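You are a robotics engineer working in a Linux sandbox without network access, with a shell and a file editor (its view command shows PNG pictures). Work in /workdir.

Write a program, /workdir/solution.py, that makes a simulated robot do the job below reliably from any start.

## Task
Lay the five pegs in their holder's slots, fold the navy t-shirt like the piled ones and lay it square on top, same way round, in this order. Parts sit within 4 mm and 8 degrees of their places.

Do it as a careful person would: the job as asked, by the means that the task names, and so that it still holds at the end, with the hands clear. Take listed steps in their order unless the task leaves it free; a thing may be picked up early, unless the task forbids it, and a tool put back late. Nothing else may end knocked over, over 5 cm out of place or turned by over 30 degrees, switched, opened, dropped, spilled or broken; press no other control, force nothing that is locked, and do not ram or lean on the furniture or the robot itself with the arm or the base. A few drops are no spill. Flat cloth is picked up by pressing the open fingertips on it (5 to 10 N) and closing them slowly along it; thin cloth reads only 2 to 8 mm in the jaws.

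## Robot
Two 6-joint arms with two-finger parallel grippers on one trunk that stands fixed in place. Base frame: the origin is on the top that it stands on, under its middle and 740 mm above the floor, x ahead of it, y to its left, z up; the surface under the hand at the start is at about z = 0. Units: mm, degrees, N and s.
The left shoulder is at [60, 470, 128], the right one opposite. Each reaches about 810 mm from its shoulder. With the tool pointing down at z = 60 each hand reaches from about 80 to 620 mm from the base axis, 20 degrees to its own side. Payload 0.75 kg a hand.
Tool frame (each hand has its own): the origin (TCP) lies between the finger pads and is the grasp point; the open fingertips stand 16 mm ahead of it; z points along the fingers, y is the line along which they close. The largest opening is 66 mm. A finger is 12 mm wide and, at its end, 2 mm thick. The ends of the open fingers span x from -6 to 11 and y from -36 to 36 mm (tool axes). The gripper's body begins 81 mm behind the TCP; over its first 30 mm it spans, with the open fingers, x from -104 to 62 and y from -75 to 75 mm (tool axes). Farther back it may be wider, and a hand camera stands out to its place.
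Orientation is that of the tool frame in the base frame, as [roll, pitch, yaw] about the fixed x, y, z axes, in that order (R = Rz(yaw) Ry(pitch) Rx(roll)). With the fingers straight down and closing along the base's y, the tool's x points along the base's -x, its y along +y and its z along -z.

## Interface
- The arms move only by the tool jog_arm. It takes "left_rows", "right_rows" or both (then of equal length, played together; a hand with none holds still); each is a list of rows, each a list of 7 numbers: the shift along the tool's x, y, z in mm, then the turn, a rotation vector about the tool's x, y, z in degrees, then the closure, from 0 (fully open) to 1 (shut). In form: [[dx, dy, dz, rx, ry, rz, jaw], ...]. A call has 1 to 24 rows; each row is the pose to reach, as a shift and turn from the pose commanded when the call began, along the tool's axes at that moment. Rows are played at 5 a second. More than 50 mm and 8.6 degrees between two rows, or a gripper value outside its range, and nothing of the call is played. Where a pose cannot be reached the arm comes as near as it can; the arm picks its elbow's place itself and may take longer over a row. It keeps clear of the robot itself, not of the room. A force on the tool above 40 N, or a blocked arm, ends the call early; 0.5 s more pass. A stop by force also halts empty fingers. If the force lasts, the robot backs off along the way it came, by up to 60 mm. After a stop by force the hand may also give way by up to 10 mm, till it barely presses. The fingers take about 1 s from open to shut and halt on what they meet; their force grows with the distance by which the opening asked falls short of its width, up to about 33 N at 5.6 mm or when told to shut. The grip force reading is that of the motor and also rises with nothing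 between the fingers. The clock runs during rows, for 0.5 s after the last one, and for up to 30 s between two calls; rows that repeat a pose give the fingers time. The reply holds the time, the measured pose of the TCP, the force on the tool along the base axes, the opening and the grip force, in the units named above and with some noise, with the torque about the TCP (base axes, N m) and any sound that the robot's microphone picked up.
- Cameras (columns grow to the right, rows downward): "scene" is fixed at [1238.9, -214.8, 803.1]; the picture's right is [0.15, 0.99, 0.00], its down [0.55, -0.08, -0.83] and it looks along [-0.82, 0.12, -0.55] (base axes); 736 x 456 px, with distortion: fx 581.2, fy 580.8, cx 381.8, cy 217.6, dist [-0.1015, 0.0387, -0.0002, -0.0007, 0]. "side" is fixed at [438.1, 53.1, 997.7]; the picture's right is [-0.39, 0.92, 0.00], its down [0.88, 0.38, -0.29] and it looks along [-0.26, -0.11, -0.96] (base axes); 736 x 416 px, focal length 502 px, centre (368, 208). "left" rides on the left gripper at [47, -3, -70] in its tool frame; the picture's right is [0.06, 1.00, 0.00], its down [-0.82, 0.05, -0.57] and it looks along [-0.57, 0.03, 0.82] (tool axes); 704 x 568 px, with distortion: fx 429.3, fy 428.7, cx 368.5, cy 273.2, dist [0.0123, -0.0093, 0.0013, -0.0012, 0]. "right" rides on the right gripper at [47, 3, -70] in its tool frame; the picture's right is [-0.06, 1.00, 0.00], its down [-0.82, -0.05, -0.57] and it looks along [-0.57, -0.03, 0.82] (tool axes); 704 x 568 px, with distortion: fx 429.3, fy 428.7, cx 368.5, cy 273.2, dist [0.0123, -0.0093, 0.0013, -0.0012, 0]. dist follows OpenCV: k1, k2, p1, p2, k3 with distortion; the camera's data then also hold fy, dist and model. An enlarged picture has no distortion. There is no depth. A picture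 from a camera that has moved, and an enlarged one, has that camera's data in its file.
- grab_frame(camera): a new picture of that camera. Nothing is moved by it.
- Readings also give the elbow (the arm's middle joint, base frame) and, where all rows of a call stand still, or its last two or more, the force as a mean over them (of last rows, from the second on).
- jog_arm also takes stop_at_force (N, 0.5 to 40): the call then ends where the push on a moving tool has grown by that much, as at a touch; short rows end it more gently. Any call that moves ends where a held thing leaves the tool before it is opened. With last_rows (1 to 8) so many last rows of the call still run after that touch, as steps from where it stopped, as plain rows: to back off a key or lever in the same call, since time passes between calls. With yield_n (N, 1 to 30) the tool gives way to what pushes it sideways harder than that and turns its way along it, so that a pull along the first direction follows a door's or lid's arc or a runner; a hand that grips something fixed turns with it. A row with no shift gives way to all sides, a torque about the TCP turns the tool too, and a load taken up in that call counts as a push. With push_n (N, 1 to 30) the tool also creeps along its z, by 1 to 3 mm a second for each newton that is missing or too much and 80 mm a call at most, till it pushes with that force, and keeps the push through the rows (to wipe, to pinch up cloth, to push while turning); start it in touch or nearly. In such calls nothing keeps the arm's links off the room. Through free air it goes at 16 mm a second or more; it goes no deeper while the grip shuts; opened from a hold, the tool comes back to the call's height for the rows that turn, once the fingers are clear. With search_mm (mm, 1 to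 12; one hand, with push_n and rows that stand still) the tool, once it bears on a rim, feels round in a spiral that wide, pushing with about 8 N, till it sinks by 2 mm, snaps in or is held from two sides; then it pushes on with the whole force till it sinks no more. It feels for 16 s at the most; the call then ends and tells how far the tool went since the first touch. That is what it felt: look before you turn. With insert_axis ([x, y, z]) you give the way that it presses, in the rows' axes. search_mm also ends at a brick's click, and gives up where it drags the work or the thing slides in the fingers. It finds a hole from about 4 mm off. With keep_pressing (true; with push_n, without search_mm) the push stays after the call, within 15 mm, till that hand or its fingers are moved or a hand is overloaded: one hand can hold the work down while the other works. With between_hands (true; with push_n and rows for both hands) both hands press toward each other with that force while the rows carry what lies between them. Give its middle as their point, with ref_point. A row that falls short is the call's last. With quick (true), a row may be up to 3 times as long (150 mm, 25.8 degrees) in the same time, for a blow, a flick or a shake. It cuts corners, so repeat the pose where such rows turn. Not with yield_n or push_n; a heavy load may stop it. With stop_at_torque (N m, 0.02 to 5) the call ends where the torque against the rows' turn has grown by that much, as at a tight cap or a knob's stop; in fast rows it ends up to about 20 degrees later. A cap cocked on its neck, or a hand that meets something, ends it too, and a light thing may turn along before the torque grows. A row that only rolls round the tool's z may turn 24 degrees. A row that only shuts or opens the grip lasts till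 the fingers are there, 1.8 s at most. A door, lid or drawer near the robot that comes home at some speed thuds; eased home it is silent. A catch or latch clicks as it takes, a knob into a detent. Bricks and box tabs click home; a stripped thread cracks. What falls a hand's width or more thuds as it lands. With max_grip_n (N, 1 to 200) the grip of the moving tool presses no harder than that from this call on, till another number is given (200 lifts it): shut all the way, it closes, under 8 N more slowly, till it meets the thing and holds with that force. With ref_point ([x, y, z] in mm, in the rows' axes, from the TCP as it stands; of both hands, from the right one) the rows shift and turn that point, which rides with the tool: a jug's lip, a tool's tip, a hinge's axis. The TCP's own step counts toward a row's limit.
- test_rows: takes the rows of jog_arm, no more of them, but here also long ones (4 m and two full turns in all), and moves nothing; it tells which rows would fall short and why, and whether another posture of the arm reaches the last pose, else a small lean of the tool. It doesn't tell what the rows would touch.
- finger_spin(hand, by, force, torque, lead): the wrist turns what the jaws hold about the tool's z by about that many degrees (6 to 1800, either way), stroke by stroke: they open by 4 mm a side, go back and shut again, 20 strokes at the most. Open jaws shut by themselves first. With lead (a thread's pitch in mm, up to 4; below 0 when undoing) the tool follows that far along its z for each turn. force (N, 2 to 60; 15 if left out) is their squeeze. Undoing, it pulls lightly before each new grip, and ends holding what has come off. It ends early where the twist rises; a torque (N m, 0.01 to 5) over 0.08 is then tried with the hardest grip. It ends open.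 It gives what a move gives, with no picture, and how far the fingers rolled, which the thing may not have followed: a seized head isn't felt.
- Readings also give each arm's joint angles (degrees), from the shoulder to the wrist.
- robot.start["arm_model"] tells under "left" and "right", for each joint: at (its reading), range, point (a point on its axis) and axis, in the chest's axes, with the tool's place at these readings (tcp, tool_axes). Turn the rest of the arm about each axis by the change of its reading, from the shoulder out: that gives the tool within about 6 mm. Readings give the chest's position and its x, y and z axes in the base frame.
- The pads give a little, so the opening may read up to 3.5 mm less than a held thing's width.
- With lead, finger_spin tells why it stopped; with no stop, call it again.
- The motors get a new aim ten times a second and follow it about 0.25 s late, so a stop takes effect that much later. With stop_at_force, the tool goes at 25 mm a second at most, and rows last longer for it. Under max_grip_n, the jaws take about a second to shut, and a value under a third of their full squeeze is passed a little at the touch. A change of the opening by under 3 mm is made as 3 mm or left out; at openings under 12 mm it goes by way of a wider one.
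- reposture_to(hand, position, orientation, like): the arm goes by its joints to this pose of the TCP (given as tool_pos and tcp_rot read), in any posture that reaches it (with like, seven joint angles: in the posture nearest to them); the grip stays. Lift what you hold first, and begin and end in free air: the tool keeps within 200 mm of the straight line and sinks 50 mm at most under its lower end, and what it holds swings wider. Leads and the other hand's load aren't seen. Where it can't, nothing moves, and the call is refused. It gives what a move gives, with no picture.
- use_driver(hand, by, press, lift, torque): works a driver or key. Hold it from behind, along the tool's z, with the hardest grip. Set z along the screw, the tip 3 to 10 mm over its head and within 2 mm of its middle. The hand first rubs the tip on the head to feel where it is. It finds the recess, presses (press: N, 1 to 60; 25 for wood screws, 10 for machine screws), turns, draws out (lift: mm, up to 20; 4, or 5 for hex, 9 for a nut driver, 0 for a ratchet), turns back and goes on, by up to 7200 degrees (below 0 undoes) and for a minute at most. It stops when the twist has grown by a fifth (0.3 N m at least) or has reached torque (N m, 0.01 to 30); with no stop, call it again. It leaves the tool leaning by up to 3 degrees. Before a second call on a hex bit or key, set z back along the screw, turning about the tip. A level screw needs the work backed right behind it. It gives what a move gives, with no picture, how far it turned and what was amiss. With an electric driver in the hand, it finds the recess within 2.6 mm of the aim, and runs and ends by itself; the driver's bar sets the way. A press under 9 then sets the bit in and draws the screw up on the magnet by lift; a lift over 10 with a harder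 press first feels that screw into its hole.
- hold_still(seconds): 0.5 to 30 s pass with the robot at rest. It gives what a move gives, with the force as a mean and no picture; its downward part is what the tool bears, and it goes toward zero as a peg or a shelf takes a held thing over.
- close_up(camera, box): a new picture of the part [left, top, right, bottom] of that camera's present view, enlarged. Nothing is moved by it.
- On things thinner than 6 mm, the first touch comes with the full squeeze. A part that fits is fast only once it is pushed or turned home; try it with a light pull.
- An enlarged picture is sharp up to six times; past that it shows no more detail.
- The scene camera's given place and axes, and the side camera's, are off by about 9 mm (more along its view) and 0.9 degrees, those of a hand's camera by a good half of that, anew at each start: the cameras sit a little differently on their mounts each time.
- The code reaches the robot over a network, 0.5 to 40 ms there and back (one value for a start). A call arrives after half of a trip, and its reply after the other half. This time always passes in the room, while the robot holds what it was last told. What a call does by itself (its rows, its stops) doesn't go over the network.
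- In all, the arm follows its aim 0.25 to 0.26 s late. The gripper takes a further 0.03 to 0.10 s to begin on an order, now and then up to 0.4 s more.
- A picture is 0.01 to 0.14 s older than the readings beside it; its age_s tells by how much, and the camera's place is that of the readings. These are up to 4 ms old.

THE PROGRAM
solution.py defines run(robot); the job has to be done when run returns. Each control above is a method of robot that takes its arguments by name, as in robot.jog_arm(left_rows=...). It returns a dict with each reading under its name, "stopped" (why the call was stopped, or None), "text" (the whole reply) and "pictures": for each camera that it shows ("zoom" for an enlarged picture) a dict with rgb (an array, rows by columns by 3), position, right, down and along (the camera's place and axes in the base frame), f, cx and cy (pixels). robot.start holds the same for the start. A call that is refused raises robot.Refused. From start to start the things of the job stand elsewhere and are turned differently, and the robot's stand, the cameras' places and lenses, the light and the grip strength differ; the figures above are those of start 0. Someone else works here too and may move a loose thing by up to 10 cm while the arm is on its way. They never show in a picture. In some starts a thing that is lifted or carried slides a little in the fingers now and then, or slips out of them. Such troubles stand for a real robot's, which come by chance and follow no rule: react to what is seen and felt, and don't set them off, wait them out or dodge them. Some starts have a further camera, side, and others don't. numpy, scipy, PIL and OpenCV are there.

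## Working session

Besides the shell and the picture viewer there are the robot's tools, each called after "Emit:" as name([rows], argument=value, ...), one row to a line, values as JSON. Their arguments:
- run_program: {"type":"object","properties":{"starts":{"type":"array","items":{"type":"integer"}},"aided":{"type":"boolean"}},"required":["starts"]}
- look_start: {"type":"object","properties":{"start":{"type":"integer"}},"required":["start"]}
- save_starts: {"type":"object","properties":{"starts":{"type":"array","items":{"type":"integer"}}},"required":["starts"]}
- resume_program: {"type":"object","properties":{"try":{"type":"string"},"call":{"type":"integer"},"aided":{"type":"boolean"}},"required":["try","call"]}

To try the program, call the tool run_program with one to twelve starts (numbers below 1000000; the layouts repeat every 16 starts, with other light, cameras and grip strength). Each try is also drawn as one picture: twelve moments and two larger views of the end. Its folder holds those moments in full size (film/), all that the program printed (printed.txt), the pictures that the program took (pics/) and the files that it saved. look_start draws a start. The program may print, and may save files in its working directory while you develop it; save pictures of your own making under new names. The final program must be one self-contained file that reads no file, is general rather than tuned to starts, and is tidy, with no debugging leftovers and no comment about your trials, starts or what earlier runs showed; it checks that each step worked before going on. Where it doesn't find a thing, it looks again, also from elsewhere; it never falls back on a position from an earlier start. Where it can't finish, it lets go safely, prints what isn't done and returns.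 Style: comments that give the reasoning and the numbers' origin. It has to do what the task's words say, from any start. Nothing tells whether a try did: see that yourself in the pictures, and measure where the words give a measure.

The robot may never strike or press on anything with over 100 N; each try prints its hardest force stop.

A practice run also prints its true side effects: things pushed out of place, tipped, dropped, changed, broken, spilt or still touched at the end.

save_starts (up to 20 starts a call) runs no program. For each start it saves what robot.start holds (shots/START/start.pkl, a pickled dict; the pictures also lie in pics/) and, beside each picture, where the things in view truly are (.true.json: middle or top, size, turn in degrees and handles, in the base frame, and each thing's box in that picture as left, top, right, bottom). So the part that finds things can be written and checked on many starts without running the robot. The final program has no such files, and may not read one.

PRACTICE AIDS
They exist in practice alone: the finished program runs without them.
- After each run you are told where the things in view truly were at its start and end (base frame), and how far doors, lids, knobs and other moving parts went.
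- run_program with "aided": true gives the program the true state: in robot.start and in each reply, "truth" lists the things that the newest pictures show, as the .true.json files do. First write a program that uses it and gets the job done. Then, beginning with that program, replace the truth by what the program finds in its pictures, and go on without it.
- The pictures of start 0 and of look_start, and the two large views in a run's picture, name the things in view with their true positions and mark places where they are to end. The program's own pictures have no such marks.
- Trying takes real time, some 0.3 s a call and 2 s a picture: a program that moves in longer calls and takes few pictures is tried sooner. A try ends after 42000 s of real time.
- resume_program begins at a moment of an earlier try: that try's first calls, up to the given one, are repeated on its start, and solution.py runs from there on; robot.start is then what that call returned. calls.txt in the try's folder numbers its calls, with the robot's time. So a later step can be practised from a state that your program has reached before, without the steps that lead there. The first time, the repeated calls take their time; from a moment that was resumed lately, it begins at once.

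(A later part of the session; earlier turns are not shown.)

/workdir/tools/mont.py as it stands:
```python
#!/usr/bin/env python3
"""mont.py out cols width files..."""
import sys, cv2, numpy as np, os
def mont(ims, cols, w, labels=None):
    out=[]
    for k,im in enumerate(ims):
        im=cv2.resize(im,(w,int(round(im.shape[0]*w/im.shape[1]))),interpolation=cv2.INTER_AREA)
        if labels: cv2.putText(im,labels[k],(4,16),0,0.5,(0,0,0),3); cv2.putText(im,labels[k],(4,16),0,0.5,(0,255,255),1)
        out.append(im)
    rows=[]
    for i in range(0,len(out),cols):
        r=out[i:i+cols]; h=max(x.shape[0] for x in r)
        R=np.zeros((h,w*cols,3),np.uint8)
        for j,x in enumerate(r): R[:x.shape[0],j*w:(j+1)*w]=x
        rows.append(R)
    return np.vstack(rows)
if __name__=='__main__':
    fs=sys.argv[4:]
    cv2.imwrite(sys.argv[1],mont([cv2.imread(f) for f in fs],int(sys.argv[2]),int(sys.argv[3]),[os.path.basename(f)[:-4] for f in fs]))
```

```bash
cd /workdir && cat src/10_geometry.py src/20_arm.py
```

```text
"""Lay five pegs in their holder, fold the navy t-shirt and lay it on the pile.

Lengths are in mm and angles in degrees, in the base frame unless said otherwise.
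A pose is a 4 x 4 matrix. The table top is z = 0.
"""
import itertools
from functools import cached_property

import cv2
import numpy as np
from scipy.ndimage import map_coordinates
from scipy.optimize import least_squares
from scipy.spatial.transform import Rotation


class Setback(Exception):
    """A step did not work out. The caller looks again and starts the step anew."""


# ------------------------------------------------------------------ geometry

def frame(position=(0, 0, 0), turn=(0, 0, 0)):
    """The pose with this origin and this rotation vector."""
    pose = np.eye(4)
    pose[:3, :3] = cv2.Rodrigues(np.radians(np.asarray(turn, float)))[0]
    pose[:3, 3] = position
    return pose


def flat(place, yaw, z=0.0):
    """The pose of a thing that lies level."""
    return frame((place[0], place[1], z), (0, 0, yaw))


def nudged(pose, change):
    """The pose shifted and turned along its own axes (three numbers each)."""
    return pose @ frame(change[:3], change[3:6])


def inverse(pose):
    return np.linalg.inv(pose)


def carry(pose, points):
    """Points given in a pose's own axes, as seen from outside it."""
    return np.asarray(points, float) @ pose[:3, :3].T + pose[:3, 3]


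def turn_of(pose):
    return np.degrees(cv2.Rodrigues(np.ascontiguousarray(pose[:3, :3]))[0].ravel())


def norm(vector):
    return float(np.linalg.norm(vector))


def heading(vector):
    return float(np.degrees(np.arctan2(vector[1], vector[0])))


def toward(angle):
    """The level unit vector with this heading."""
    return np.array([np.cos(np.radians(angle)), np.sin(np.radians(angle))])


def yaw_of(pose):
    return heading(pose[:2, 0])


def wrap(angle, period=360):
    return (angle + period / 2) % period - period / 2


def at_height(places, z):
    """Places on the table (the last axis holds x and y) raised to a height."""
    places = np.asarray(places, float)[..., :2]
    return np.concatenate([places, np.full(places.shape[:-1] + (1,), float(z))], -1)


def within(pose, places):
    """Places on the table in the own axes of a level pose."""
    return carry(inverse(pose), at_height(places, 0))[..., :2]


def placed(pose, places):
    """Places given in the own axes of a level pose, on the table."""
    return carry(pose, at_height(places, 0))[..., :2]


# ---------------------------------------------------------------------- arms

# From robot.start["arm_model"]: with all joints at zero an arm stands straight up.
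SHOULDERS = {"left": np.array([60.0, 470, 128]), "right": np.array([60.0, -470, 128])}
UPPER_ARM, FOREARM, HAND = 305.9, 300.0, 199.7
JOINT_AXES = np.eye(3)[[2, 1, 1, 2, 1, 2]]
LINKS = (0, 0, UPPER_ARM, FOREARM, 0, 0)
# The joints' ranges less some 5 degrees; the elbow stays 18 degrees short of straight.
JOINT_LOW = np.array([-170, -85, 18, -170, -100, -170])
JOINT_HIGH = np.array([170, 77, 160, 170, 121, 170])
# Rough masses (kg) and their centres on the upper arm, the forearm and the hand.
MASSES = ((1, 0.8, (0, 0, 153)), (2, 0.8, (0, 0, 150)), (5, 0.9, (-15, 0, 70)))
# The soft joints rest this far below their command per N m of that weight,
# and friction keeps them this far behind it (degrees, from command less reading).
DROOP = np.array([0, 0.12, 0.16, 0.5, 0.5, 0])
FRICTION = np.array([0.3, 0.55, 0.6, 0.22, 0.24, 0.33])

TIP = np.array([3.3, 0, 16])  # between the fingertips, in the tool frame
FULL_OPENING = 66.0
FINGERS_DOWN = frame(turn=(0, 180, 0))


def joint_frames(joints):
    """Each joint's pose about the shoulder."""
    steps = (frame((0, 0, link), axis * angle)
             for link, axis, angle in zip(LINKS, JOINT_AXES, joints))
    return list(itertools.accumulate(steps, np.matmul))


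def weight_torques(joints):
    """What the arm's own weight puts on each joint, in N m."""
    frames = np.array(joint_frames(joints))
    axes = np.einsum("jab,jb->ja", frames[:, :3, :3], JOINT_AXES)
    torques = np.zeros(6)
    for link, mass, centre in MASSES:
        lever = carry(frames[link], centre) - frames[:, :3, 3]
        moment = 9.8e-3 * mass * (lever[:, 0] * axes[:, 1] - lever[:, 1] * axes[:, 0])
        torques[:link + 1] += moment[:link + 1]
    return torques


def tool_pose(tip, yaw, lean):
    """Fingers down with the camera behind them as seen along yaw, then leaned.

    lean is a level vector: the way the fingers point, as long as the angle.
    """
    return (frame(tip, (lean[1], -lean[0], 0)) @ frame(turn=(0, 0, yaw))
            @ FINGERS_DOWN @ frame(-TIP))


class Arm:
    """One arm: its kinematics, the errors of its readings and where it was sent."""

    # The errors of the readings, with their likely sizes: the joints' zeros, the
    # joints' give per N m, the place of the shoulder, and the camera's mount.
    ERROR_SIZES = np.array([1.5, 1.5, 1.5, 3, 3, 3] + [0.001, 0.15, 0.2, 1, 1.5, 0.001]
                           + [3, 3, 1.5] + [5, 5, 5, 0.4, 0.4, 0.4])

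    def __init__(self, name, start):
        self.name = name
        self.side = 1 if name == "left" else -1
        self.shoulder = SHOULDERS[name]
        self.errors = np.zeros(len(self.ERROR_SIZES))
        self.joints = np.zeros(6)
        # What is added to the joints' commands: always, and in the way that each is going.
        self.trim, self.friction, self.going = np.zeros(6), FRICTION.copy(), np.zeros(6)
        self.take(start)
        self.mount = inverse(self.read) @ picture_pose(start["pictures"][name])
        self.command = self.read
        self.aim = dict(tip=self.tip, yaw=0.0, lean=np.zeros(2), opening=FULL_OPENING)

    def take(self, reply):
        """Keep this arm's readings from a reply."""
        self.read = frame(reply[self.name + "_tool_pos"])
        self.read[:3, :3] = Rotation.from_euler(
            "xyz", reply[self.name + "_tcp_rot"], degrees=True).as_matrix()
        self.joints = self.joints_for(self.read)
        self.width = reply[self.name + "_grip_width"]
        self.force = np.array(reply[self.name + "_ft_force"], float)

    def forward(self, joints):
        return frame(self.shoulder) @ joint_frames(joints)[-1] @ frame((0, 0, HAND))

    def joints_for(self, pose):
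        """Inverse kinematics, elbow up. Beyond its reach the elbow comes out straight."""
        wrist = pose[:3, 3] - HAND * pose[:3, 2] - self.shoulder
        cosine = (wrist @ wrist - UPPER_ARM ** 2 - FOREARM ** 2) / (2 * UPPER_ARM * FOREARM)
        elbow = np.degrees(np.arccos(np.clip(cosine, -1, 1)))
        waist = heading(wrist)
        pitch = (heading((wrist[2], norm(wrist[:2])))
                 - heading(FOREARM * toward(elbow) + (UPPER_ARM, 0)))
        rest = inverse(frame(turn=(0, 0, waist)) @ frame(turn=(0, pitch + elbow, 0))) @ pose
        twist, bend = heading(rest[:2, 2]), np.degrees(np.arccos(np.clip(rest[2, 2], -1, 1)))
        roll = heading((-rest[2, 0], rest[2, 1]))
        if abs(twist) > 120:  # the same pose with the wrist bent upward
            twist, bend, roll = wrap(twist + 180), -bend, wrap(roll + 180)
        return np.array([waist, pitch, elbow, twist, bend, roll])

    def true_pose(self, joints, torques, errors):
        """Where the tool really is at these readings."""
        return frame(errors[12:15]) @ self.forward(joints + errors[:6] + errors[6:12] * torques)

    def readings_for(self, pose):
        """The readings at which the tool really has this pose."""
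        joints = self.joints_for(frame(-self.errors[12:15]) @ pose)
        return joints - self.errors[:6] - self.errors[6:12] * weight_torques(joints)

    @property
    def pose(self):
        return self.true_pose(self.joints, weight_torques(self.joints), self.errors)

    @property
    def tip(self):
        return carry(self.pose, TIP)

    def bearing(self, place):
        return heading(np.asarray(place)[:2] - self.shoulder[:2])

    def reaches(self, pose):
        joints = self.joints_for(pose)
        read = joints - self.errors[:6]
        return joints[2] > JOINT_LOW[2] and all((JOINT_LOW - 3 < read) & (read < JOINT_HIGH))

    def lean_needed(self, tip, yaw, lean=(0, 0)):
        """The lean, with as much added away from the shoulder as the reach asks for."""
        outward = toward(self.bearing(tip))
        for extra in range(125):
            leaned = np.asarray(lean, float) + extra * outward
            joints = self.joints_for(tool_pose(tip, yaw, leaned))
            if (joints[2] > JOINT_LOW[2] and joints[1] < JOINT_HIGH[1]
                    and joints[4] - self.errors[4] < JOINT_HIGH[4]):
                return leaned
        raise Setback(f"the {self.name} hand cannot reach {np.round(tip)}")

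    def pose_for(self, aim):
        return tool_pose(aim["tip"], aim["yaw"],
                         self.lean_needed(aim["tip"], aim["yaw"], aim["lean"]))

    def commands_for(self, aims):
        """Poses to command so that the tool follows the aims despite droop and friction."""
        before, poses = self.joints, []
        for aim in aims:
            joints = self.readings_for(self.pose_for(aim))
            self.going = np.tanh(wrap(joints - before) / 0.15)
            poses.append(self.forward(joints + self.friction * self.going + self.trim
                                      - DROOP * weight_torques(joints)))
            before = joints
        return poses

    def miss(self):
        """How far the readings put the fingertips from their aim."""
        return self.tip - self.aim["tip"]


def step(tip=None, yaw=None, lean=None, opening=None, rows=None):
    """One leg of a hand's path. What is left out stays; rows makes the leg last longer."""
    given = dict(tip=tip, yaw=yaw, lean=lean, opening=opening, rows=rows)
    return {key: np.asarray(value, float) for key, value in given.items() if value is not None}


def step_to(tool):
    """The step that gives the tool this pose."""
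    tilt = np.degrees(np.arccos(np.clip(-tool[2, 2], -1, 1)))
    lean = tilt * toward(heading(tool[:2, 2]))
    upright = frame(turn=(-lean[1], lean[0], 0)) @ tool
    return step(carry(tool, TIP), yaw_of(upright) + 180, lean)


class Hands:
    """Moves one arm or both along paths of the fingertips."""

    # jog_arm allows 24 rows, and 50 mm and 8.6 degrees from one row to the next.
    ROWS, SHIFT, TURN = 24, 49.0, 8.4

    def __init__(self, robot):
        self.robot = robot
        self.left, self.right = Arm("left", robot.start), Arm("right", robot.start)
        self.both = (self.left, self.right)

    def take(self, reply):
        for arm in self.both:
            arm.take(reply)
        self.clock = reply["clock"]  #dev

    def other(self, arm):
        return self.right if arm is self.left else self.left

    def anchor(self, arm):
        """Rows count from a command that no reading tells; reposture_to makes it known."""
        pose = arm.commands_for([arm.aim])[0]
        angles = Rotation.from_matrix(pose[:3, :3]).as_euler("xyz", degrees=True)
        now = self.robot.hold_still(seconds=0.5)[arm.name + "_joint angles"]
        try:
            self.take(self.robot.reposture_to(hand=arm.name, position=pose[:3, 3].tolist(),
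                                              orientation=angles.tolist(), like=list(now)))
            arm.command = pose
        except self.robot.Refused:
            log("anchor refused")  #dev
            pass

    def move(self, paths, stride=40.0, **options):
        """Play each arm's list of steps, leg by leg in time with the other's.

        stride is the fingertips' way per row, at five rows a second.
        Returns False if the robot ended the move early.
        """
        aims = self._sample(paths, stride)
        poses = {arm: arm.commands_for(aims[arm]) for arm in paths}
        rows = list(self._within_limits(aims, poses, 3 if options.get("quick") else 1))
        for first in range(0, len(rows), self.ROWS):
            if not self._play(rows[first:first + self.ROWS], options):
                return False
        return True

    def go(self, arm, *steps, **options):
        return self.move({arm: steps}, **options)

    def press(self, paths, force):
        """Play the steps while the tools, which lean alike, push down with this force."""
        down = np.mean([-arm.command[2, :3] for arm in paths], axis=0)
        self.move(paths, push_n=force, insert_axis=down.tolist())
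        for arm in paths:  # the robot has moved its command by itself, to near the reading
            arm.command = arm.forward(arm.joints)
            arm.aim = dict(arm.aim, tip=arm.tip)

    def settle(self, arm, tolerance, tries=4, axes=None):
        """Work off what friction and droop have left. Only for a tool in free air.

        With axes the tolerance holds along them, and three times as much otherwise.
        """
        for _ in range(tries):
            miss = arm.miss()
            if max(norm(miss) / 3, norm(miss if axes is None else axes @ miss)) < tolerance:
                break
            left_over = wrap(arm.readings_for(arm.pose_for(arm.aim)) - arm.joints)
            arm.trim = np.clip(arm.trim + 0.3 * left_over, -1.2, 1.2)
            arm.friction = np.clip(arm.friction + 0.3 * left_over * arm.going, 0, 2 * FRICTION)
            self.go(arm, step())

    def _sample(self, paths, stride):
        aims = {arm: [arm.aim] for arm in paths}
        for legs in itertools.zip_longest(*paths.values(), fillvalue={}):
            ends, count = {}, 1
            for arm, leg in zip(paths, legs):
                start = aims[arm][-1]
                end = ends[arm] = {key: leg.get(key, start[key]) for key in start}
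                # The wrist rolls half a turn to either side of the arm's own bearing.
                bearing = arm.bearing(end["tip"])
                end["yaw"] = bearing + wrap(end["yaw"] - bearing)
                swing = np.hypot(end["yaw"] - start["yaw"], norm(end["lean"] - start["lean"]))
                count = max(count, norm(end["tip"] - start["tip"]) / stride, swing / 7.2,
                            leg.get("rows", 1))
            count = int(np.ceil(count))
            for arm, end in ends.items():
                start = aims[arm][-1]
                aims[arm] += [{key: start[key] + (end[key] - start[key]) * row / count
                               for key in start} for row in range(1, count + 1)]
        return {arm: path[1:] for arm, path in aims.items()}

    def _within_limits(self, aims, poses, pace):
        """Yield rows as {arm: (pose, aim)}, split where one would be too long."""
        last = {arm: arm.command for arm in aims}
        for row in range(len(next(iter(aims.values())))):
            changes = {}
            for arm in aims:
                change = inverse(last[arm]) @ poses[arm][row]
                changes[arm] = np.r_[change[:3, 3], turn_of(change)]
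            parts = 1 + int(max(max(norm(change[:3]) / self.SHIFT, norm(change[3:]) / self.TURN)
                                for change in changes.values()) / pace)
            for part in range(1, parts + 1):
                yield {arm: (nudged(last[arm], changes[arm] * part / parts), aims[arm][row])
                       for arm in aims}
            last = {arm: poses[arm][row] for arm in aims}

    def _play(self, rows, options):
        arguments = {}
        for arm in rows[0]:
            changes = [(inverse(arm.command) @ row[arm][0], row[arm][1]) for row in rows]
            arguments[arm.name + "_rows"] = [
                [*change[:3, 3].tolist(), *turn_of(change).tolist(),
                 float(np.clip(1 - aim["opening"] / FULL_OPENING, 0, 1))]
                for change, aim in changes]
        reply = self.robot.jog_arm(**arguments, **options)
        self.take(reply)
        for arm in rows[0]:
            arm.command, arm.aim = rows[-1][arm]
            log_move(arm, reply, len(rows))  #dev
            # After a stop or a shortfall the robot counts on from where the tool is.
            if reply["stopped"] or f"{arm.name} hand out of reach" in reply["text"]:
                arm.command = arm.forward(arm.joints)
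            if reply["stopped"]:
                nearest = min((row[arm][1] for row in rows),
                              key=lambda aim: norm(aim["tip"] - arm.tip))
                arm.aim = dict(nearest, tip=arm.tip)
        return not reply["stopped"]
```

```bash
cd /workdir && cat src/60_cloth_sight.py src/70_slide.py; cat tools/lg.sh tools/crop.py tools/hangs.py
```

```text
# ------------------------------------------------------------- finding cloth

def mirrored(half):
    """The polygon that is symmetric about its x axis and has this half."""
    return np.array(half + [(x, -y) for x, y in reversed(half)], float)


# Both as measured in the hand camera. The flat shirt's origin is midway between the corners
# of its neck, with the hem toward -x; the pile's is its middle, with the collar toward -x.
SHIRT_OUTLINE = mirrored([(-12, 20), (0, 56), (-53, 143), (-115, 260), (-201, 212), (-200, 175),
                          (-473, 170)])
PILE_OUTLINE = mirrored([(112, 94), (0, 102), (-88, 103), (-113, 92)])


def off_outline(places, corners):
    """How far each place lies from the nearest side of a polygon."""
    sides = np.roll(corners, -1, axis=0) - corners
    offsets = places[:, None] - corners
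    along = np.clip((offsets * sides).sum(-1) / (sides ** 2).sum(-1), 0, 1)
    return np.linalg.norm(offsets - along[..., None] * sides, axis=-1).min(1)


def fit_outline(edge, corners, guesses):
    """The level pose that lays a polygon on the edge points, and how far off each of them is."""
    def misses(place):
        return off_outline(within(flat(place, place[2]), edge), corners)
    fits = [least_squares(misses, [*guess[:2, 3], yaw_of(guess)], loss="soft_l1", f_scale=3,
                          x_scale=(1, 1, 0.4), max_nfev=40) for guess in guesses]
    best = min(fits, key=lambda fit: fit.cost)
    return flat(best.x, best.x[2]), best.fun


def utmost(places, way):
    """The middle of those places that lie farthest along a heading."""
    along = places @ toward(way)
    return places[along > along.max() - 4].mean(0)


def solid(mask, radius=2):
    """The mask without specks and thin streaks."""
    return cv2.morphologyEx(mask.astype(np.uint8), cv2.MORPH_OPEN, disc(radius)) > 0


def largest_part(mask):
    count, labels, stats, _ = cv2.connectedComponentsWithStats(solid(mask).astype(np.uint8))
    return labels == (1 + stats[1:, cv2.CC_STAT_AREA].argmax() if count > 1 else -1)


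class Chart:
    """The level z of a plane (the table's unless given), each cell from its best view.

    The best view is the one that looks at the cell most squarely and from nearest.
    """

    CELL = 2.0
    PLACES = np.stack(np.meshgrid(np.arange(30, 680, CELL), np.arange(-640, 820, CELL),
                                  indexing="ij"), -1)

    def __init__(self, views, z=4.0, plane=np.eye(4)):
        points = carry(plane, at_height(self.PLACES, z))
        best, layers = np.zeros(points.shape[:2]), np.zeros(points.shape[:2] + (4,))
        for view in views:
            rays = points - view.pose[:3, 3]
            merit = ((rays @ plane[:3, 2]) ** 2 / np.linalg.norm(rays, axis=-1) ** 3
                     * (view.sample(view.clear, points) > 0.99))
            shown = np.dstack([view.navy, view.grey, view.wood, np.log(view.smooth[..., 2])])
            layers[merit > best] = view.sample(shown, points)[merit > best]
            best = np.maximum(best, merit)
        self.known = best > 0
        self.navy, self.grey, self.wood = np.moveaxis(layers[..., :3] > 0.5, -1, 0)
        self.shade = layers[..., 3]
        # Deep folds are too dark for any colour, and would cut the shirt in parts.
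        self.shirt = largest_part(self.navy | ~self.known & ~solid(~self.navy, 5))
        log_chart(self, views, points)  #dev

    @classmethod
    def values(cls, layer, places):
        """A layer's values at some places."""
        cells = (np.asarray(places, float) - cls.PLACES[0, 0]) / cls.CELL
        return map_coordinates(np.asarray(layer, float), np.moveaxis(cells, -1, 0), order=1,
                               mode="nearest")

    @classmethod
    def depth(cls, mask):
        """How far each cell lies inside a mask; below zero outside it."""
        inside, outside = (cv2.distanceTransform(part.astype(np.uint8), cv2.DIST_L2, 5)
                           for part in (mask, ~mask))
        return cls.CELL * np.clip(inside - outside, -1e3, 1e3)

    def edge(self, mask, ground):
        """Places along the mask's outer edge where ground is seen beside it."""
        contours, _ = cv2.findContours(mask.astype(np.uint8), cv2.RETR_EXTERNAL,
                                       cv2.CHAIN_APPROX_NONE)
        columns, rows = np.concatenate([np.zeros((0, 1, 2), int), *contours])[::2, 0].T
        seen = grown(ground & ~grown(mask, 1), 4)[rows, columns]
        return self.PLACES[rows[seen], columns[seen]]

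    def table(self):
        """The mask of the table top, from its front and right edges; the others are far off."""
        wood = solid(self.wood, 5)
        if wood.sum() < 1000:
            raise Setback("the table is not to be seen")
        x, y = np.moveaxis(self.PLACES, -1, 0)
        # Wooden furniture beside the table, and what stands on it, spoil some of the lines.
        front = np.median((x * wood).max(0)[wood.any(0)])
        right = np.percentile((y * wood).min(1)[wood.any(1)], 65)
        # Beyond the right arm's foot, what looks like this table may be the next one.
        return (x < front) & (y > max(right, SHOULDERS["right"][1] - 55))

    def cloth(self):
        """The places that the shirt covers."""
        if self.shirt.sum() < 100:
            raise Setback("the shirt is not to be seen")
        return self.PLACES[self.shirt]

    def grip_near(self, corner, yaw, opening):
        """The place and yaw nearest to a corner that have both fingertips on the cloth."""
        depth = self.depth(self.shirt | ~self.known)
        places = self.cloth()
        best = (np.inf, corner, yaw)
        for turn in range(-20, 21, 10):
            fingertips = placed(flat((0, 0), yaw + turn),
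                                list(itertools.product((-5, 5), (-opening / 2, opening / 2))))
            firm = self.values(depth, places[:, None] + fingertips).min(1) > 5
            costs = np.where(firm, np.linalg.norm(places - corner, axis=1) + abs(turn) / 10, np.inf)
            if costs.min() < best[0]:
                best = (costs.min(), places[costs.argmin()], yaw + turn)
        return best[1:]


# ------------------------------------------------------------------- sliding

def number(place):
    """A place or a way on the table as x + iy; a product then turns it."""
    return place[..., 0] + 1j * place[..., 1]


def pair(value):
    return np.stack([np.real(value), np.imag(value)], -1)


class Slider:
    """A firm thing that one hand slides elsewhere for a while, and then back to its place.

    The open fingertips push low on one of its sides. It then moves square to that side,
    and follows them along an arc. Its pose is planned as the complex numbers middle and along.
    """

    NAME = HALF = PUSH_HEIGHT = LEANS = OPENING = None
    GAP = 32.0  # the fingers come down this far from the side
    # A stroke is one of these ways in the thing's own axes, bends (per mm) and lengths.
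    WAYS, BENDS, LENGTHS = np.ix_([1, 1j, -1, -1j], np.radians(np.linspace(-0.3, 0.3, 11)),
                                  np.arange(0, 420, 14.0))
    # The feet of the pole and of the arms, as middle and radius.
    FEET = (((0, 0), 45), (SHOULDERS["left"][:2], 110), (SHOULDERS["right"][:2], 110))

    def __init__(self, cell, arm, table):
        self.cell, self.hands, self.arm, self.table = cell, cell.hands, arm, table
        self.pose = self.home = None
        feet = np.min([np.linalg.norm(Chart.PLACES - middle, axis=-1) - radius
                       for middle, radius in self.FEET], axis=0)
        self.room = np.minimum(feet, Chart.depth(table)) - 10  # what each cell has to spare

    def locate(self):
        raise NotImplementedError

    def corners(self, middle, along):
        """Far left, near left, near right and far right, on the last axis."""
        own = number(self.HALF * [(1, 1), (-1, 1), (-1, -1), (1, -1)])
        return np.expand_dims(middle, -1) + np.multiply.outer(along, own)

    @staticmethod
    def numbers(pose):
        return number(pose[:, 3]), number(pose[:, 0])

    def slide(self, shortfall, cloth=None):
        """Push until shortfall(corners), a distance from what is wanted, is under 12 mm.

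        cloth is a mask to keep off; it is given on the way out, and not on the way back.
        Returns the shortfall that is left.
        """
        for strokes_left in range(6, -1, -1):
            self.locate()
            left = shortfall(self.corners(*self.numbers(self.pose)))
            log("  slide", self.NAME, self.pose[:2, 3], round(yaw_of(self.pose), 1), round(left), truth_of(self))  #dev
            stroke = strokes_left and left > 12 and self.best_stroke(shortfall, cloth)
            if not stroke:
                return left
            if self.home is None:
                self.home = self.pose
            self.push(*stroke)

    def slide_home(self):
        """True if it is well within the 50 mm and 30 degrees that the task allows."""
        if self.home is None:
            return True
        home = self.corners(*self.numbers(self.home))
        self.slide(lambda corners: np.abs(corners - home).mean(-1) - 4)
        off = inverse(self.home) @ self.pose
        return norm(off[:2, 3]) < 38 and abs(yaw_of(off)) < 22

    def strokes(self, middle, along):
        """Where all strokes take it from some poses, with the fingertips' place and way."""
        turns = self.BENDS * self.LENGTHS
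        start = np.multiply.outer(along, self.WAYS)
        middle = (np.expand_dims(middle, (-1, -2, -3))
                  + start * self.LENGTHS * np.sinc(turns / 2 / np.pi) * np.exp(0.5j * turns))
        way = start * np.exp(1j * turns)
        # The table's friction resists a turn at the mean radius, 0.55 of that of the corners.
        offset = self.BENDS * (0.55 * norm(self.HALF)) ** 2
        tip = middle - way * (np.abs(pair(self.WAYS)) @ self.HALF + 1j * offset)
        return middle, way / self.WAYS, tip, way

    def hand_fits(self, tip, way):
        """The hand reaches there, and its camera keeps off the arm's foot and the pole."""
        shoulder, camera = number(self.arm.shoulder), tip - 65 * way
        return ((abs(camera - shoulder) < 570) & (np.minimum(abs(tip), abs(camera)) > 75)
                & (np.minimum(abs(tip - shoulder), abs(camera - shoulder)) > 195))

    def best_stroke(self, shortfall, cloth):
        """The first of the two strokes that do most good, as (way, bend, length) indices."""
        off_cloth = np.full(self.room.shape, 1e3) if cloth is None else -Chart.depth(cloth) - 35

        def spare(middle, along):
            corners = self.corners(middle, along)
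            outline = np.linspace(corners, np.roll(corners, 1, -1), 4, endpoint=False)
            return Chart.values(np.minimum(self.room, off_cloth), pair(outline)).min((0, -1))

        def costs(middle, along, tip, way):
            start = tip - self.GAP * way
            free = (spare(middle, along) >= least) & self.hand_fits(tip, way)
            free &= (self.hand_fits(start, way) & (Chart.values(off_cloth, pair(start)) > 0))[..., :1]
            free = np.logical_and.accumulate(free, -1)
            if cloth is not None:  # on the way out, only what can be undone from the other side
                free &= self.hand_fits(2 * middle - start, -way)
            effort = 8 + self.LENGTHS * (0.05 + 8 * np.abs(self.BENDS))
            return np.where(self.LENGTHS == 0, 0, np.where(free, effort, np.inf))

        # Where the thing stands or has stood in a margin, it may go on doing so.
        least = min(0, *(spare(*self.numbers(pose)) - 2
                         for pose in (self.pose, self.home if cloth is None else self.pose)))
        first = self.strokes(*self.numbers(self.pose))
        total = costs(*first)
        moved = np.isfinite(total) & (self.LENGTHS > 0)
        second = self.strokes(first[0][moved], first[1][moved])
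        rest = costs(*second) + np.maximum(shortfall(self.corners(*second[:2])), 0)
        total[moved] += rest.min((1, 2, 3), initial=np.inf)
        total[..., 0] = shortfall(self.corners(*self.numbers(self.pose)))
        best = np.unravel_index(total.argmin(), total.shape)
        return best if best[2] else None

    def pushing(self, tip, way, roll):
        """The step for the fingertips at a place, leaning the way they push if they can."""
        tip, yaw = at_height(pair(tip), self.PUSH_HEIGHT), heading(pair(way)) + roll
        lean = next((lean for lean in self.LEANS
                     if self.arm.reaches(tool_pose(tip, yaw, lean * pair(way)))), 0)
        return step(tip, yaw, lean * pair(way), self.OPENING)

    def push(self, side, bend, length):
        middle, along, tips, ways = (values[side, bend, :length + 1]
                                     for values in self.strokes(*self.numbers(self.pose)))
        log("  stroke", side, pair(middle[-1]), round(heading(pair(along[-1]))))  #dev
        # The wrist cannot roll a full half turn, so toward its shoulder the hand pushes backward.
        arm = self.arm
        roll = 180 * (np.abs(np.angle(ways / (tips - number(arm.shoulder)), deg=True)).max() > 150)
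        start = self.pushing(tips[0] - self.GAP * ways[0], ways[0], roll)
        self.hands.go(arm, self.cell.rise_step(arm, 150), dict(start, tip=start["tip"] + (0, 0, 140)),
                      step(start["tip"] + (0, 0, 45)), stride=46)
        self.hands.go(arm, start, stop_at_force=20)
        back = 0
        if norm(arm.tip - start["tip"]) < 15:  # or else it has come down on something
            self.hands.go(arm, *(self.pushing(tip, way, roll) for tip, way in zip(tips, ways)))
            self.pose, back = flat(pair(middle[-1]), heading(pair(along[-1]))), 25 * ways[-1]
        clear = at_height(arm.aim["tip"][:2] - pair(back), arm.aim["tip"][2] + 10)
        self.hands.go(arm, step(clear), step(at_height(clear, 150)))


class Holder(Slider):
    NAME, HALF, PUSH_HEIGHT, LEANS, OPENING = "holder", HOLDER_SIZE / 2, 7.5, (12, 25), 54.0

    def __init__(self, cell, table, pose):
        super().__init__(cell, cell.right, table)
        self.pose = pose

    def locate(self):
        for distance in (200, 300, 380):
            pose_step = vantage(self.arm, self.pose[:2, 3], distance)
            view = self.cell.view_from(self.arm, pose_step or self.cell.rest_step(self.arm))
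            found = find_holder(view, self.pose)
            if found:
                turn = wrap(yaw_of(found[0]) - yaw_of(self.pose), 180)
                self.pose = flat(found[0][:2, 3], yaw_of(self.pose) + turn)
                return
        raise Setback("the holder is not to be seen")


class Pile(Slider):
    """Pushed by its lowest shirt; the fingers lean so that they keep off those above."""

    NAME, HALF, PUSH_HEIGHT, LEANS, OPENING = "pile", np.array([122, 107.0]), 10, (30, 22, 12), 66.0
    TOP = 41.0
    SIDE_LOOKS = ((350, 500), (350, 700), (350, 280))

    def __init__(self, cell, table):
        super().__init__(cell, cell.left, table)
        self.covered = False  # by the navy shirt
        self.view = None

    def locate(self):
        """Look from where it was, or from elsewhere, until it is in the middle of a view."""
        for place in ([] if self.pose is None else [self.pose[:2, 3]]) + list(self.SIDE_LOOKS):
            for _ in range(3):
                pose_step = vantage(self.arm, place, 330) or self.cell.rest_step(self.arm)
                self.view = self.cell.view_from(self.arm, pose_step)
                # Its rounded edges show 9 mm below its top.
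                chart = Chart([self.view], self.TOP - 9 + 20 * self.covered)
                top = largest_part((chart.grey | chart.navy & self.covered) & self.table)
                if top.sum() * Chart.CELL ** 2 < 6000:  # an eighth of it
                    break
                middle = Chart.PLACES[top].mean(0)
                edge = chart.edge(top, chart.wood | chart.navy & (not self.covered))
                if len(edge) > 80 and norm(middle - place) < 70:
                    pose, misses = fit_outline(edge, PILE_OUTLINE,
                                               [flat(middle, yaw) for yaw in (-30, 0, 30)])
                    log("  pile", pose[:2, 3], round(yaw_of(pose), 1), np.percentile(misses, [50, 80, 95]))  #dev
                    if np.median(misses) < 12:
                        self.pose = pose
                        return
                place = middle
        raise Setback("the pile is not to be seen")


#!/bin/bash
# lg.sh RUN [from-pattern]: the log without moves (but with stops)
sed -n "/${2:-SAVED state}/,\$p" /workdir/runs/$1/log.txt | grep -v "^friction\|^    pic\|^SAVED" | awk '!/^    t=/ || /!!/' | sed 's/array//g; s/dict_values//g; s/  */ /g' | cut -c1-${CUT:-220}
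#!/usr/bin/env python3
"""crop.py cols width x0 x1 y0 y1 charts... : crops of chart jpgs (mm)"""
import sys,cv2,os
sys.path.insert(0,'/workdir/tools')
from mont import mont
cols,w,x0,x1,y0,y1=map(int,sys.argv[1:7]); fs=sys.argv[7:]
ims=[cv2.resize(cv2.imread(f)[(x0-30)//2:(x1-30)//2,(y0+640)//2:(y1+640)//2],None,fx=3,fy=3,interpolation=cv2.INTER_CUBIC) for f in fs]
cv2.imwrite('/workdir/v/m.png',mont(ims,cols,w,[f.split('/')[-2][:3]+f.split('/')[-2][9:]+' '+os.path.basename(f)[6:-4] for f in fs]))
#!/usr/bin/env python3
"""hangs.py run first-call [cam] [cols] [width]: pictures of one camera from a call on"""
import sys,cv2
sys.path.insert(0,'/workdir/tools')
from mont import mont
from pic import pics
a=sys.argv+[None]*4; P=pics(a[1]); lo,_,hi=a[2].partition('-'); cs=[c for c in P if int(lo)<=c<=int(hi or 9999) and (a[3] or 'scene') in P[c]]
cv2.imwrite('/workdir/v/m.png',mont([cv2.imread(P[c]) for c in cs],int(a[4] or 4),int(a[5] or 460),[str(c) for c in cs])); print(cs)
```

```bash
cd /workdir && cat src/30_sight.py
```

```text
# ------------------------------------------------------------------ pictures

def picture_pose(picture):
    pose = frame(picture["position"])
    axes = np.column_stack([picture["right"], picture["down"], picture["along"]])
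    pose[:3, :3] = Rotation.from_matrix(axes).as_matrix()
    return pose


def blurred(image, sigma):
    return cv2.GaussianBlur(np.asarray(image, np.float32), (0, 0), sigma)


def disc(radius):
    return cv2.getStructuringElement(cv2.MORPH_ELLIPSE, (2 * radius + 1,) * 2)


def grown(mask, radius):
    return cv2.dilate(mask.astype(np.uint8), disc(radius)) > 0


class Camera:
    """A camera with what has been learnt about it: its errors and its colour of wood."""

    def __init__(self, name, arm=None):
        self.name, self.arm = name, arm
        # A hand camera's errors are its arm's; the fixed one is off by 9 mm and 0.9 degrees.
        self.errors = arm.errors if arm else np.zeros(6)
        self.error_sizes = Arm.ERROR_SIZES if arm else np.array([8, 8, 14, 0.8, 0.8, 0.8])
        self.wood_samples = []
        self.fingers = None  # the pixels that the open fingers hide

    def learn_wood(self, view):
        """The table is the only large thing with clearly less blue than red."""
        wood = (view.blueness < -0.45) & (view.smooth[..., 1] > 60)
        if wood.mean() > 0.1:
            self.wood_samples.append([np.median(view.redness[wood]),
                                      np.median(view.blueness[wood])])

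    @property
    def wood(self):
        return np.median(self.wood_samples or [[0.28, -0.75]], axis=0)


class View:
    """One picture: its geometry, and its pixels sorted by colour.

    Exposure and colour cast differ between cameras, so colours are told apart by the
    logarithms of channel ratios, counted from those of the wood in the same camera.
    """

    def __init__(self, camera, picture):
        self.camera = camera
        self.rgb = picture["rgb"]
        self.matrix = np.array([[picture["f"], 0, picture["cx"]],
                                [0, picture.get("fy", picture["f"]), picture["cy"]], [0, 0, 1]])
        self.distortion = np.array(picture.get("dist", np.zeros(5)), float)
        self.given = picture_pose(picture)
        if camera.arm:
            self.joints = camera.arm.joints_for(self.given @ inverse(camera.arm.mount))
            self.torques = weight_torques(self.joints)
        self.place()

    def pose_with(self, errors):
        arm = self.camera.arm
        if not arm:
            return nudged(self.given, errors)
        return nudged(arm.true_pose(self.joints, self.torques, errors) @ arm.mount, errors[15:])

    def place(self):
        """Apply the camera's errors as now known."""
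        self.pose = self.pose_with(self.camera.errors)

    @property
    def tool(self):
        """The pose of the tool that carried the camera."""
        return self.camera.arm.true_pose(self.joints, self.torques, self.camera.errors)

    def project(self, points, pose=None):
        """Pixels of points; what lies behind or far beside the camera lands far outside."""
        pose = self.pose if pose is None else pose
        local = (np.asarray(points, float) - pose[:3, 3]) @ pose[:3, :3]
        depth = np.maximum(local[..., 2], 1e-3)
        x, y = np.clip(local[..., 0] / depth, -1.5, 1.5), np.clip(local[..., 1] / depth, -1.5, 1.5)
        k1, k2, p1, p2 = self.distortion[:4]
        square = x * x + y * y
        gain = 1 + k1 * square + k2 * square ** 2
        bent = np.stack([x * gain + 2 * p1 * x * y + p2 * (square + 2 * x * x),
                         y * gain + p1 * (square + 2 * y * y) + 2 * p2 * x * y], -1)
        return bent * np.diag(self.matrix)[:2] + self.matrix[:2, 2]

    def locate(self, pixels, z):
        """Where the pixels' rays meet the level z."""
        pixels = np.asarray(pixels, float).reshape(-1, 1, 2)
        rays = at_height(cv2.undistortPoints(pixels, self.matrix, self.distortion)[:, 0], 1)
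        rays = rays @ self.pose[:3, :3].T
        eye = self.pose[:3, 3]
        return eye + rays * ((z - eye[2]) / np.minimum(rays[:, 2], -1e-3))[:, None]

    def pixels_per_mm(self, point):
        return self.matrix[0, 0] / max(20.0, (point - self.pose[:3, 3]) @ self.pose[:3, 2])

    def sample(self, image, points):
        """The image's values at a grid of points; zero outside the picture."""
        pixels = self.project(points).astype(np.float32)
        return cv2.remap(np.asarray(image, np.float32), pixels[..., 0], pixels[..., 1],
                         cv2.INTER_LINEAR)

    @cached_property
    def smooth(self):
        return blurred(self.rgb, 0.7) + 4  # the 4 keeps grain in the dark from making colour

    @cached_property
    def redness(self):
        return np.log(self.smooth[..., 0] / self.smooth[..., 1])

    @cached_property
    def blueness(self):
        return np.log(self.smooth[..., 2] / self.smooth[..., 0])

    @cached_property
    def brightness(self):
        """About 1 for wood, 0.3 for the navy cloth and 0.2 for the black arms."""
        red = self.smooth[..., 0]
        return red / np.percentile(red[::4, ::4], 90)

    @cached_property
    def lit(self):
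        return self.brightness > 0.26

    @cached_property
    def orange(self):
        """From 0 for wood to 1 for a peg, which is about 0.45 redder."""
        return np.clip((self.redness - self.camera.wood[0] - 0.1) / 0.25, 0, 1) * self.lit

    @cached_property
    def pale_orange(self):
        """The same for a peg off the wood, whose faces pale where they mirror the holder."""
        return np.clip((self.redness - self.camera.wood[0] - 0.04) / 0.15, 0, 1) * self.lit

    @cached_property
    def grey(self):
        """The holder and the top of the pile, which are about 0.55 bluer than wood."""
        return (self.blueness > self.camera.wood[1] + 0.3) & self.lit & ~self.navy

    @cached_property
    def navy(self):
        """The shirt is 0.9 bluer than wood, and 0.7 in its shadows; the arms reach 0.6."""
        bluer = blurred(self.blueness, 0.8) - self.camera.wood[1]
        return (bluer > 0.8) | ((bluer > 0.65) & (self.brightness < 0.5))

    @cached_property
    def wood(self):
        """The table; the floor beneath it is 0.2 bluer, and the bench beside it redder."""
        bluer = blurred(self.blueness, 0.8) - self.camera.wood[1]
        return (bluer < 0.14) & self.lit & (self.orange < 0.3)

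    @cached_property
    def clear(self):
        """Where neither the fingers nor an arm hide the table."""
        fingers = False if self.camera.fingers is None else self.camera.fingers
        return (self.lit | self.navy) & np.logical_not(fingers)


# ------------------------------------------------- finding pegs and the holder

# Both as measured in the hand camera. The holder's x runs along its slots.
HOLDER_SIZE = np.array([92.0, 176.0])
RIM = 15.0
SLOT_SIZE = np.array([80.0, 26.0])
SLOT_OFFSETS = 34.0 * np.arange(-2, 3)
SLOT_FLOOR = 6.0
# A peg lies on its side, nose along +x. Its silhouette is made of the jaws and the two
# prongs, each convex and 13 mm high; its core holds the grey spring, gaps and pale faces.
PEG_LENGTH, PEG_HEIGHT = 76.2, 16.0
PEG_BOTTOM, PEG_TOP = 1.6, 14.4
PEG_PARTS = ([(-3.5, 7.45), (20, 8.5), (38.1, 5), (38.1, -5), (20, -8.5), (-3.5, -7.45)],
             [(-38.1, 11.4), (-3.5, 7.45), (-3.5, 2.85), (-38.1, 7.8)],
             [(-38.1, -11.4), (-3.5, -7.45), (-3.5, -2.85), (-38.1, -7.8)])
PEG_CORE = ([(-35, 8.3), (-3.5, 5), (-3.5, -5), (-35, -8.3)],
            [(-3.5, 5), (20, 5.8), (35, 2.6), (35, -2.6), (20, -5.8), (-3.5, -5)])
# Where things may be: x and y from, x and y to.
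WORK_AREA = np.array([[20.0, -640.0], [640.0, 820.0]])


def in_work_area(place):
    return bool(np.all((WORK_AREA[0] < place[:2]) & (place[:2] < WORK_AREA[1])))


class PegPatch:
    """The part of a picture round a peg, at 1 px per mm, to match a peg's silhouette with."""

    FINE = 4  # silhouettes are drawn this much finer and then averaged down

    def __init__(self, view, centre, reach=75, lowest=PEG_BOTTOM, pale=False):
        """What is below lowest on the peg may be hidden, and counts neither way."""
        self.view, self.lowest = view, lowest
        self.scale = 1 / view.pixels_per_mm(centre)
        self.size = 2 * reach
        self.shift = reach - self.scale * view.project(centre)
        warp = np.column_stack([np.eye(2) * self.scale, self.shift])
        self.orange, self.known = (
            cv2.warpAffine(blurred(image, max(0.3, 0.4 / self.scale)), warp, (self.size,) * 2)
            for image in (view.pale_orange if pale else view.orange, view.lit))

    def draw(self, pose, parts=PEG_PARTS, lowest=None):
        canvas = np.zeros((self.size * self.FINE,) * 2, np.uint8)
        for part in parts:
            solid = np.vstack([at_height(part, lowest or self.lowest), at_height(part, PEG_TOP)])
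            pixels = self.view.project(carry(pose, solid)) * self.scale + self.shift
            fine = np.round(16 * ((pixels + 0.5) * self.FINE - 0.5)).astype(np.int32)
            cv2.fillConvexPoly(canvas, cv2.convexHull(fine), 255, shift=4)
        return cv2.resize(canvas, (self.size,) * 2, interpolation=cv2.INTER_AREA) / np.float32(255)

    def search(self, centre):
        """The level pose that covers most orange and least else, in steps of 15 degrees."""
        evidence = blurred(2 * self.orange - self.known, 1.5)
        best, margin = (-np.inf, None), self.size // 2 - 50
        for yaw in range(0, 360, 15):
            pose = flat(centre, yaw, centre[2] - PEG_HEIGHT / 2)
            template = self.draw(pose)[margin:-margin, margin:-margin]
            _, score, _, corner = cv2.minMaxLoc(cv2.matchTemplate(evidence, template, cv2.TM_CCORR))
            if score > best[0]:
                pixel = self.view.project(centre) + (np.array(corner) - margin) / self.scale
                best = (score, flat(self.view.locate(pixel, centre[2])[0], yaw, pose[2, 3]))
        return best[1]

    def weight(self, pose, sigma):
        """Which pixels count: not those of other pegs, and in the end only the outline."""
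        whole, drawn = self.draw(pose, lowest=PEG_BOTTOM), self.draw(pose)
        weight = grown(drawn > 0.5, int(2 * sigma + 1)) * (1 - whole + drawn)
        return weight * (1 - self.draw(pose, PEG_CORE, PEG_BOTTOM) * (sigma < 2.5))

    def judge(self, pose):
        """The share of the silhouette that is orange, and of a band round it that is not."""
        drawn, whole = self.draw(pose), self.draw(pose, lowest=PEG_BOTTOM) > 0.5
        band = (grown(whole, 5) & ~grown(whole, 2)) * self.known
        return (float((drawn * self.orange).sum() / max(drawn.sum(), 1)),
                1 - float((band * self.orange).sum() / max(band.sum(), 1)))


def fit_peg(patches, pose, sizes):
    """Gauss-Newton on the silhouettes; sizes tell how far each number may be off."""
    sizes = np.array(sizes, float)
    free, change = np.flatnonzero(sizes), np.zeros(6)
    for sigma in (3, 3, 2, 1.3, 1, 0.8, 0.8):
        weights = [patch.weight(nudged(pose, change), sigma) for patch in patches]

        def misfit(trial):
            return np.concatenate([
                blurred(weight * (patch.draw(nudged(pose, trial)) * patch.known - patch.orange),
                        sigma).ravel() for patch, weight in zip(patches, weights)])
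        slopes = np.column_stack([misfit(change + delta) - misfit(change - delta)
                                  for delta in 0.5 * np.eye(6)[free]])
        prior = 3 / sizes[free] ** 2
        change[free] -= np.linalg.solve(slopes.T @ slopes + np.diag(prior),
                                        slopes.T @ misfit(change) + prior * change[free])
    return nudged(pose, change)


def find_pegs(view, least=0.6):
    """Pegs lying on the table, as (pose, share of it that is seen)."""
    solid = grown(view.orange > 0.6, 1).astype(np.uint8)
    count, labels, stats, middles = cv2.connectedComponentsWithStats(solid)
    pegs = []
    for label in range(1, count):
        centre = view.locate(middles[label], PEG_HEIGHT / 2)[0]
        # A peg covers 900 to 1900 mm2, by the view; two may touch.
        area = stats[label, cv2.CC_STAT_AREA] / view.pixels_per_mm(centre) ** 2
        if not (in_work_area(centre) and 300 < area < 5000):
            continue
        patch = PegPatch(view, centre, reach=100 if area > 2000 else 75)
        for _ in range(2):
            pose = fit_peg([patch], patch.search(centre), (15, 15, 0, 0, 0, 15))
            seen, clear = patch.judge(pose)
            if seen < least or clear < 0.7:
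                break
            if all(norm(pose[:2, 3] - other[:2, 3]) > 12 for other, _ in pegs):
                pegs.append((pose, seen))
            if area < 2000:
                break
            rest = ~grown(patch.draw(pose) > 0.5, 1)
            patch.orange, patch.known = patch.orange * rest, patch.known * rest
    return pegs


def rim_edges():
    """Points along the edges of the holder's top, and the way from the rim across each."""
    points, normals = [], []
    outlines = [(0, HOLDER_SIZE, 1)] + [(offset, SLOT_SIZE, -1) for offset in SLOT_OFFSETS]
    for (offset, size, outward), axis, side in itertools.product(outlines, (0, 1), (-1, 1)):
        across, along = side * np.eye(3)[axis], np.eye(3)[1 - axis]
        half = size[1 - axis] / 2 - 4
        for place in np.linspace(-half, half, int(half / 2.5) + 1):
            points.append(across * size[axis] / 2 + along * place + (0, offset, RIM))
            normals.append(across * outward)
    return np.array(points), np.array(normals)


def fit_holder(view, pose, sizes, ranges=(4, 3, 2, 1.5, 1)):
    """Fit the rims' edges, searched for within ranges (mm) of where they should be.

    Returns the pose and the edge points that bear it out, or None.
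    """
    points, normals = rim_edges()
    sizes, change = np.array(sizes, float) + 1e-4, np.zeros(6)
    # The rims are the bluest thing about; an edge against a peg is no rim's.
    blue = np.log(view.smooth[..., 2])
    blocked = grown(view.pale_orange > 0.7, 2).astype(np.float32)
    for reach in ranges:
        now = nudged(pose, change)
        reach = max(reach, 2 / view.pixels_per_mm(now[:3, 3]))
        offsets = np.linspace(-reach, reach, 25)
        lines = carry(now, points[:, None] + offsets[:, None] * normals[:, None])
        pixels = view.project(lines)
        drop = -np.gradient(map_coordinates(blue, pixels.T[::-1], order=1).T, axis=1)
        drop = cv2.blur(drop, (3, 1))
        edge, every = drop.argmax(1), np.arange(len(points))
        found = pixels[every, edge]
        usable = ((edge > 0) & (edge < 24) & (np.maximum(drop, 0).sum(1) > 0.08)
                  & (map_coordinates(blocked, found.T[::-1], order=1, cval=1) < 0.5)
                  & (view.sample(view.grey, lines[:, :1])[:, 0] > 0.5))
        if usable.sum() < 25:
            return None
        along = view.project(carry(now, points + np.cross(normals, (0, 0, 1)))) - pixels[:, 12]
        across = along[usable, ::-1] * (1, -1) / np.linalg.norm(along[usable], axis=1)[:, None]
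        noise = max(0.4, 0.2 * view.pixels_per_mm(now[:3, 3]))

        def misfit(trial):
            shown = view.project(carry(nudged(pose, trial), points[usable]))
            return ((shown - found[usable]) * across).sum(1) / noise
        change = sizes * least_squares(lambda scaled: np.r_[misfit(scaled * sizes), 3 * scaled],
                                       change / sizes, loss="soft_l1", f_scale=1.5).x
    good = np.abs(misfit(change)) < 2
    if good.mean() < 0.6 or (np.abs(normals[usable][good]).sum(0)[:2] < 4).any():
        return None
    return nudged(pose, change), points[usable][good]


def search_holder(view, area=WORK_AREA):
    """The holder's rough pose: bright rims in a grey oblong, in the picture seen from above."""
    cell = 2.0
    grid = np.stack(np.meshgrid(*(np.arange(low, high, cell) for low, high in area.T)), -1)
    grid = at_height(grid, RIM)
    known = view.sample(view.lit & (view.orange < 0.5), grid)
    blue = view.sample(np.log(view.smooth[..., 2]), grid)
    ridges = np.clip(blue - blurred(blue * known, 2.5) / (blurred(known, 2.5) + 1e-3), -0.15, 0.15)
    grey = view.sample(view.grey, grid)
    layers = np.dstack([ridges * grey / 0.15, 2 * grey - known]).astype(np.float32)
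    half = 56
    local = cell * np.stack(np.meshgrid(*[np.arange(-half, half + 1)] * 2), -1)
    best = (0, None)
    for yaw in range(0, 180, 4):
        x, y = np.abs(local @ toward(yaw)), np.abs(local @ toward(yaw + 90))
        beyond = np.maximum(x - HOLDER_SIZE[0] / 2, y - HOLDER_SIZE[1] / 2)
        slot = (x < SLOT_SIZE[0] / 2) & (np.abs(wrap(y, 34)) < SLOT_SIZE[1] / 2)
        rims = (beyond < 0) & ~slot
        template = np.dstack([4 * (rims - blurred(rims, 2.5)) * (beyond < 0),
                              1.0 * (beyond < 0) - 2 * ((beyond > 0) & (beyond < 14))])
        scores = cv2.matchTemplate(layers, template.astype(np.float32), cv2.TM_CCORR)
        _, score, _, (column, row) = cv2.minMaxLoc(scores)
        if score > best[0]:
            best = (score, flat(grid[row + half, column + half], yaw))
    return best[1]


def find_holder(view, near=None, sizes=(8, 8, 3, 0.7, 0.7, 5)):
    """The holder's pose and its edge points that were seen, or None."""
    area = WORK_AREA if near is None else near[:2, 3] + np.array([[-240], [240]])
    rough = search_holder(view, area)
    return None if rough is None else fit_holder(view, rough, sizes)
```

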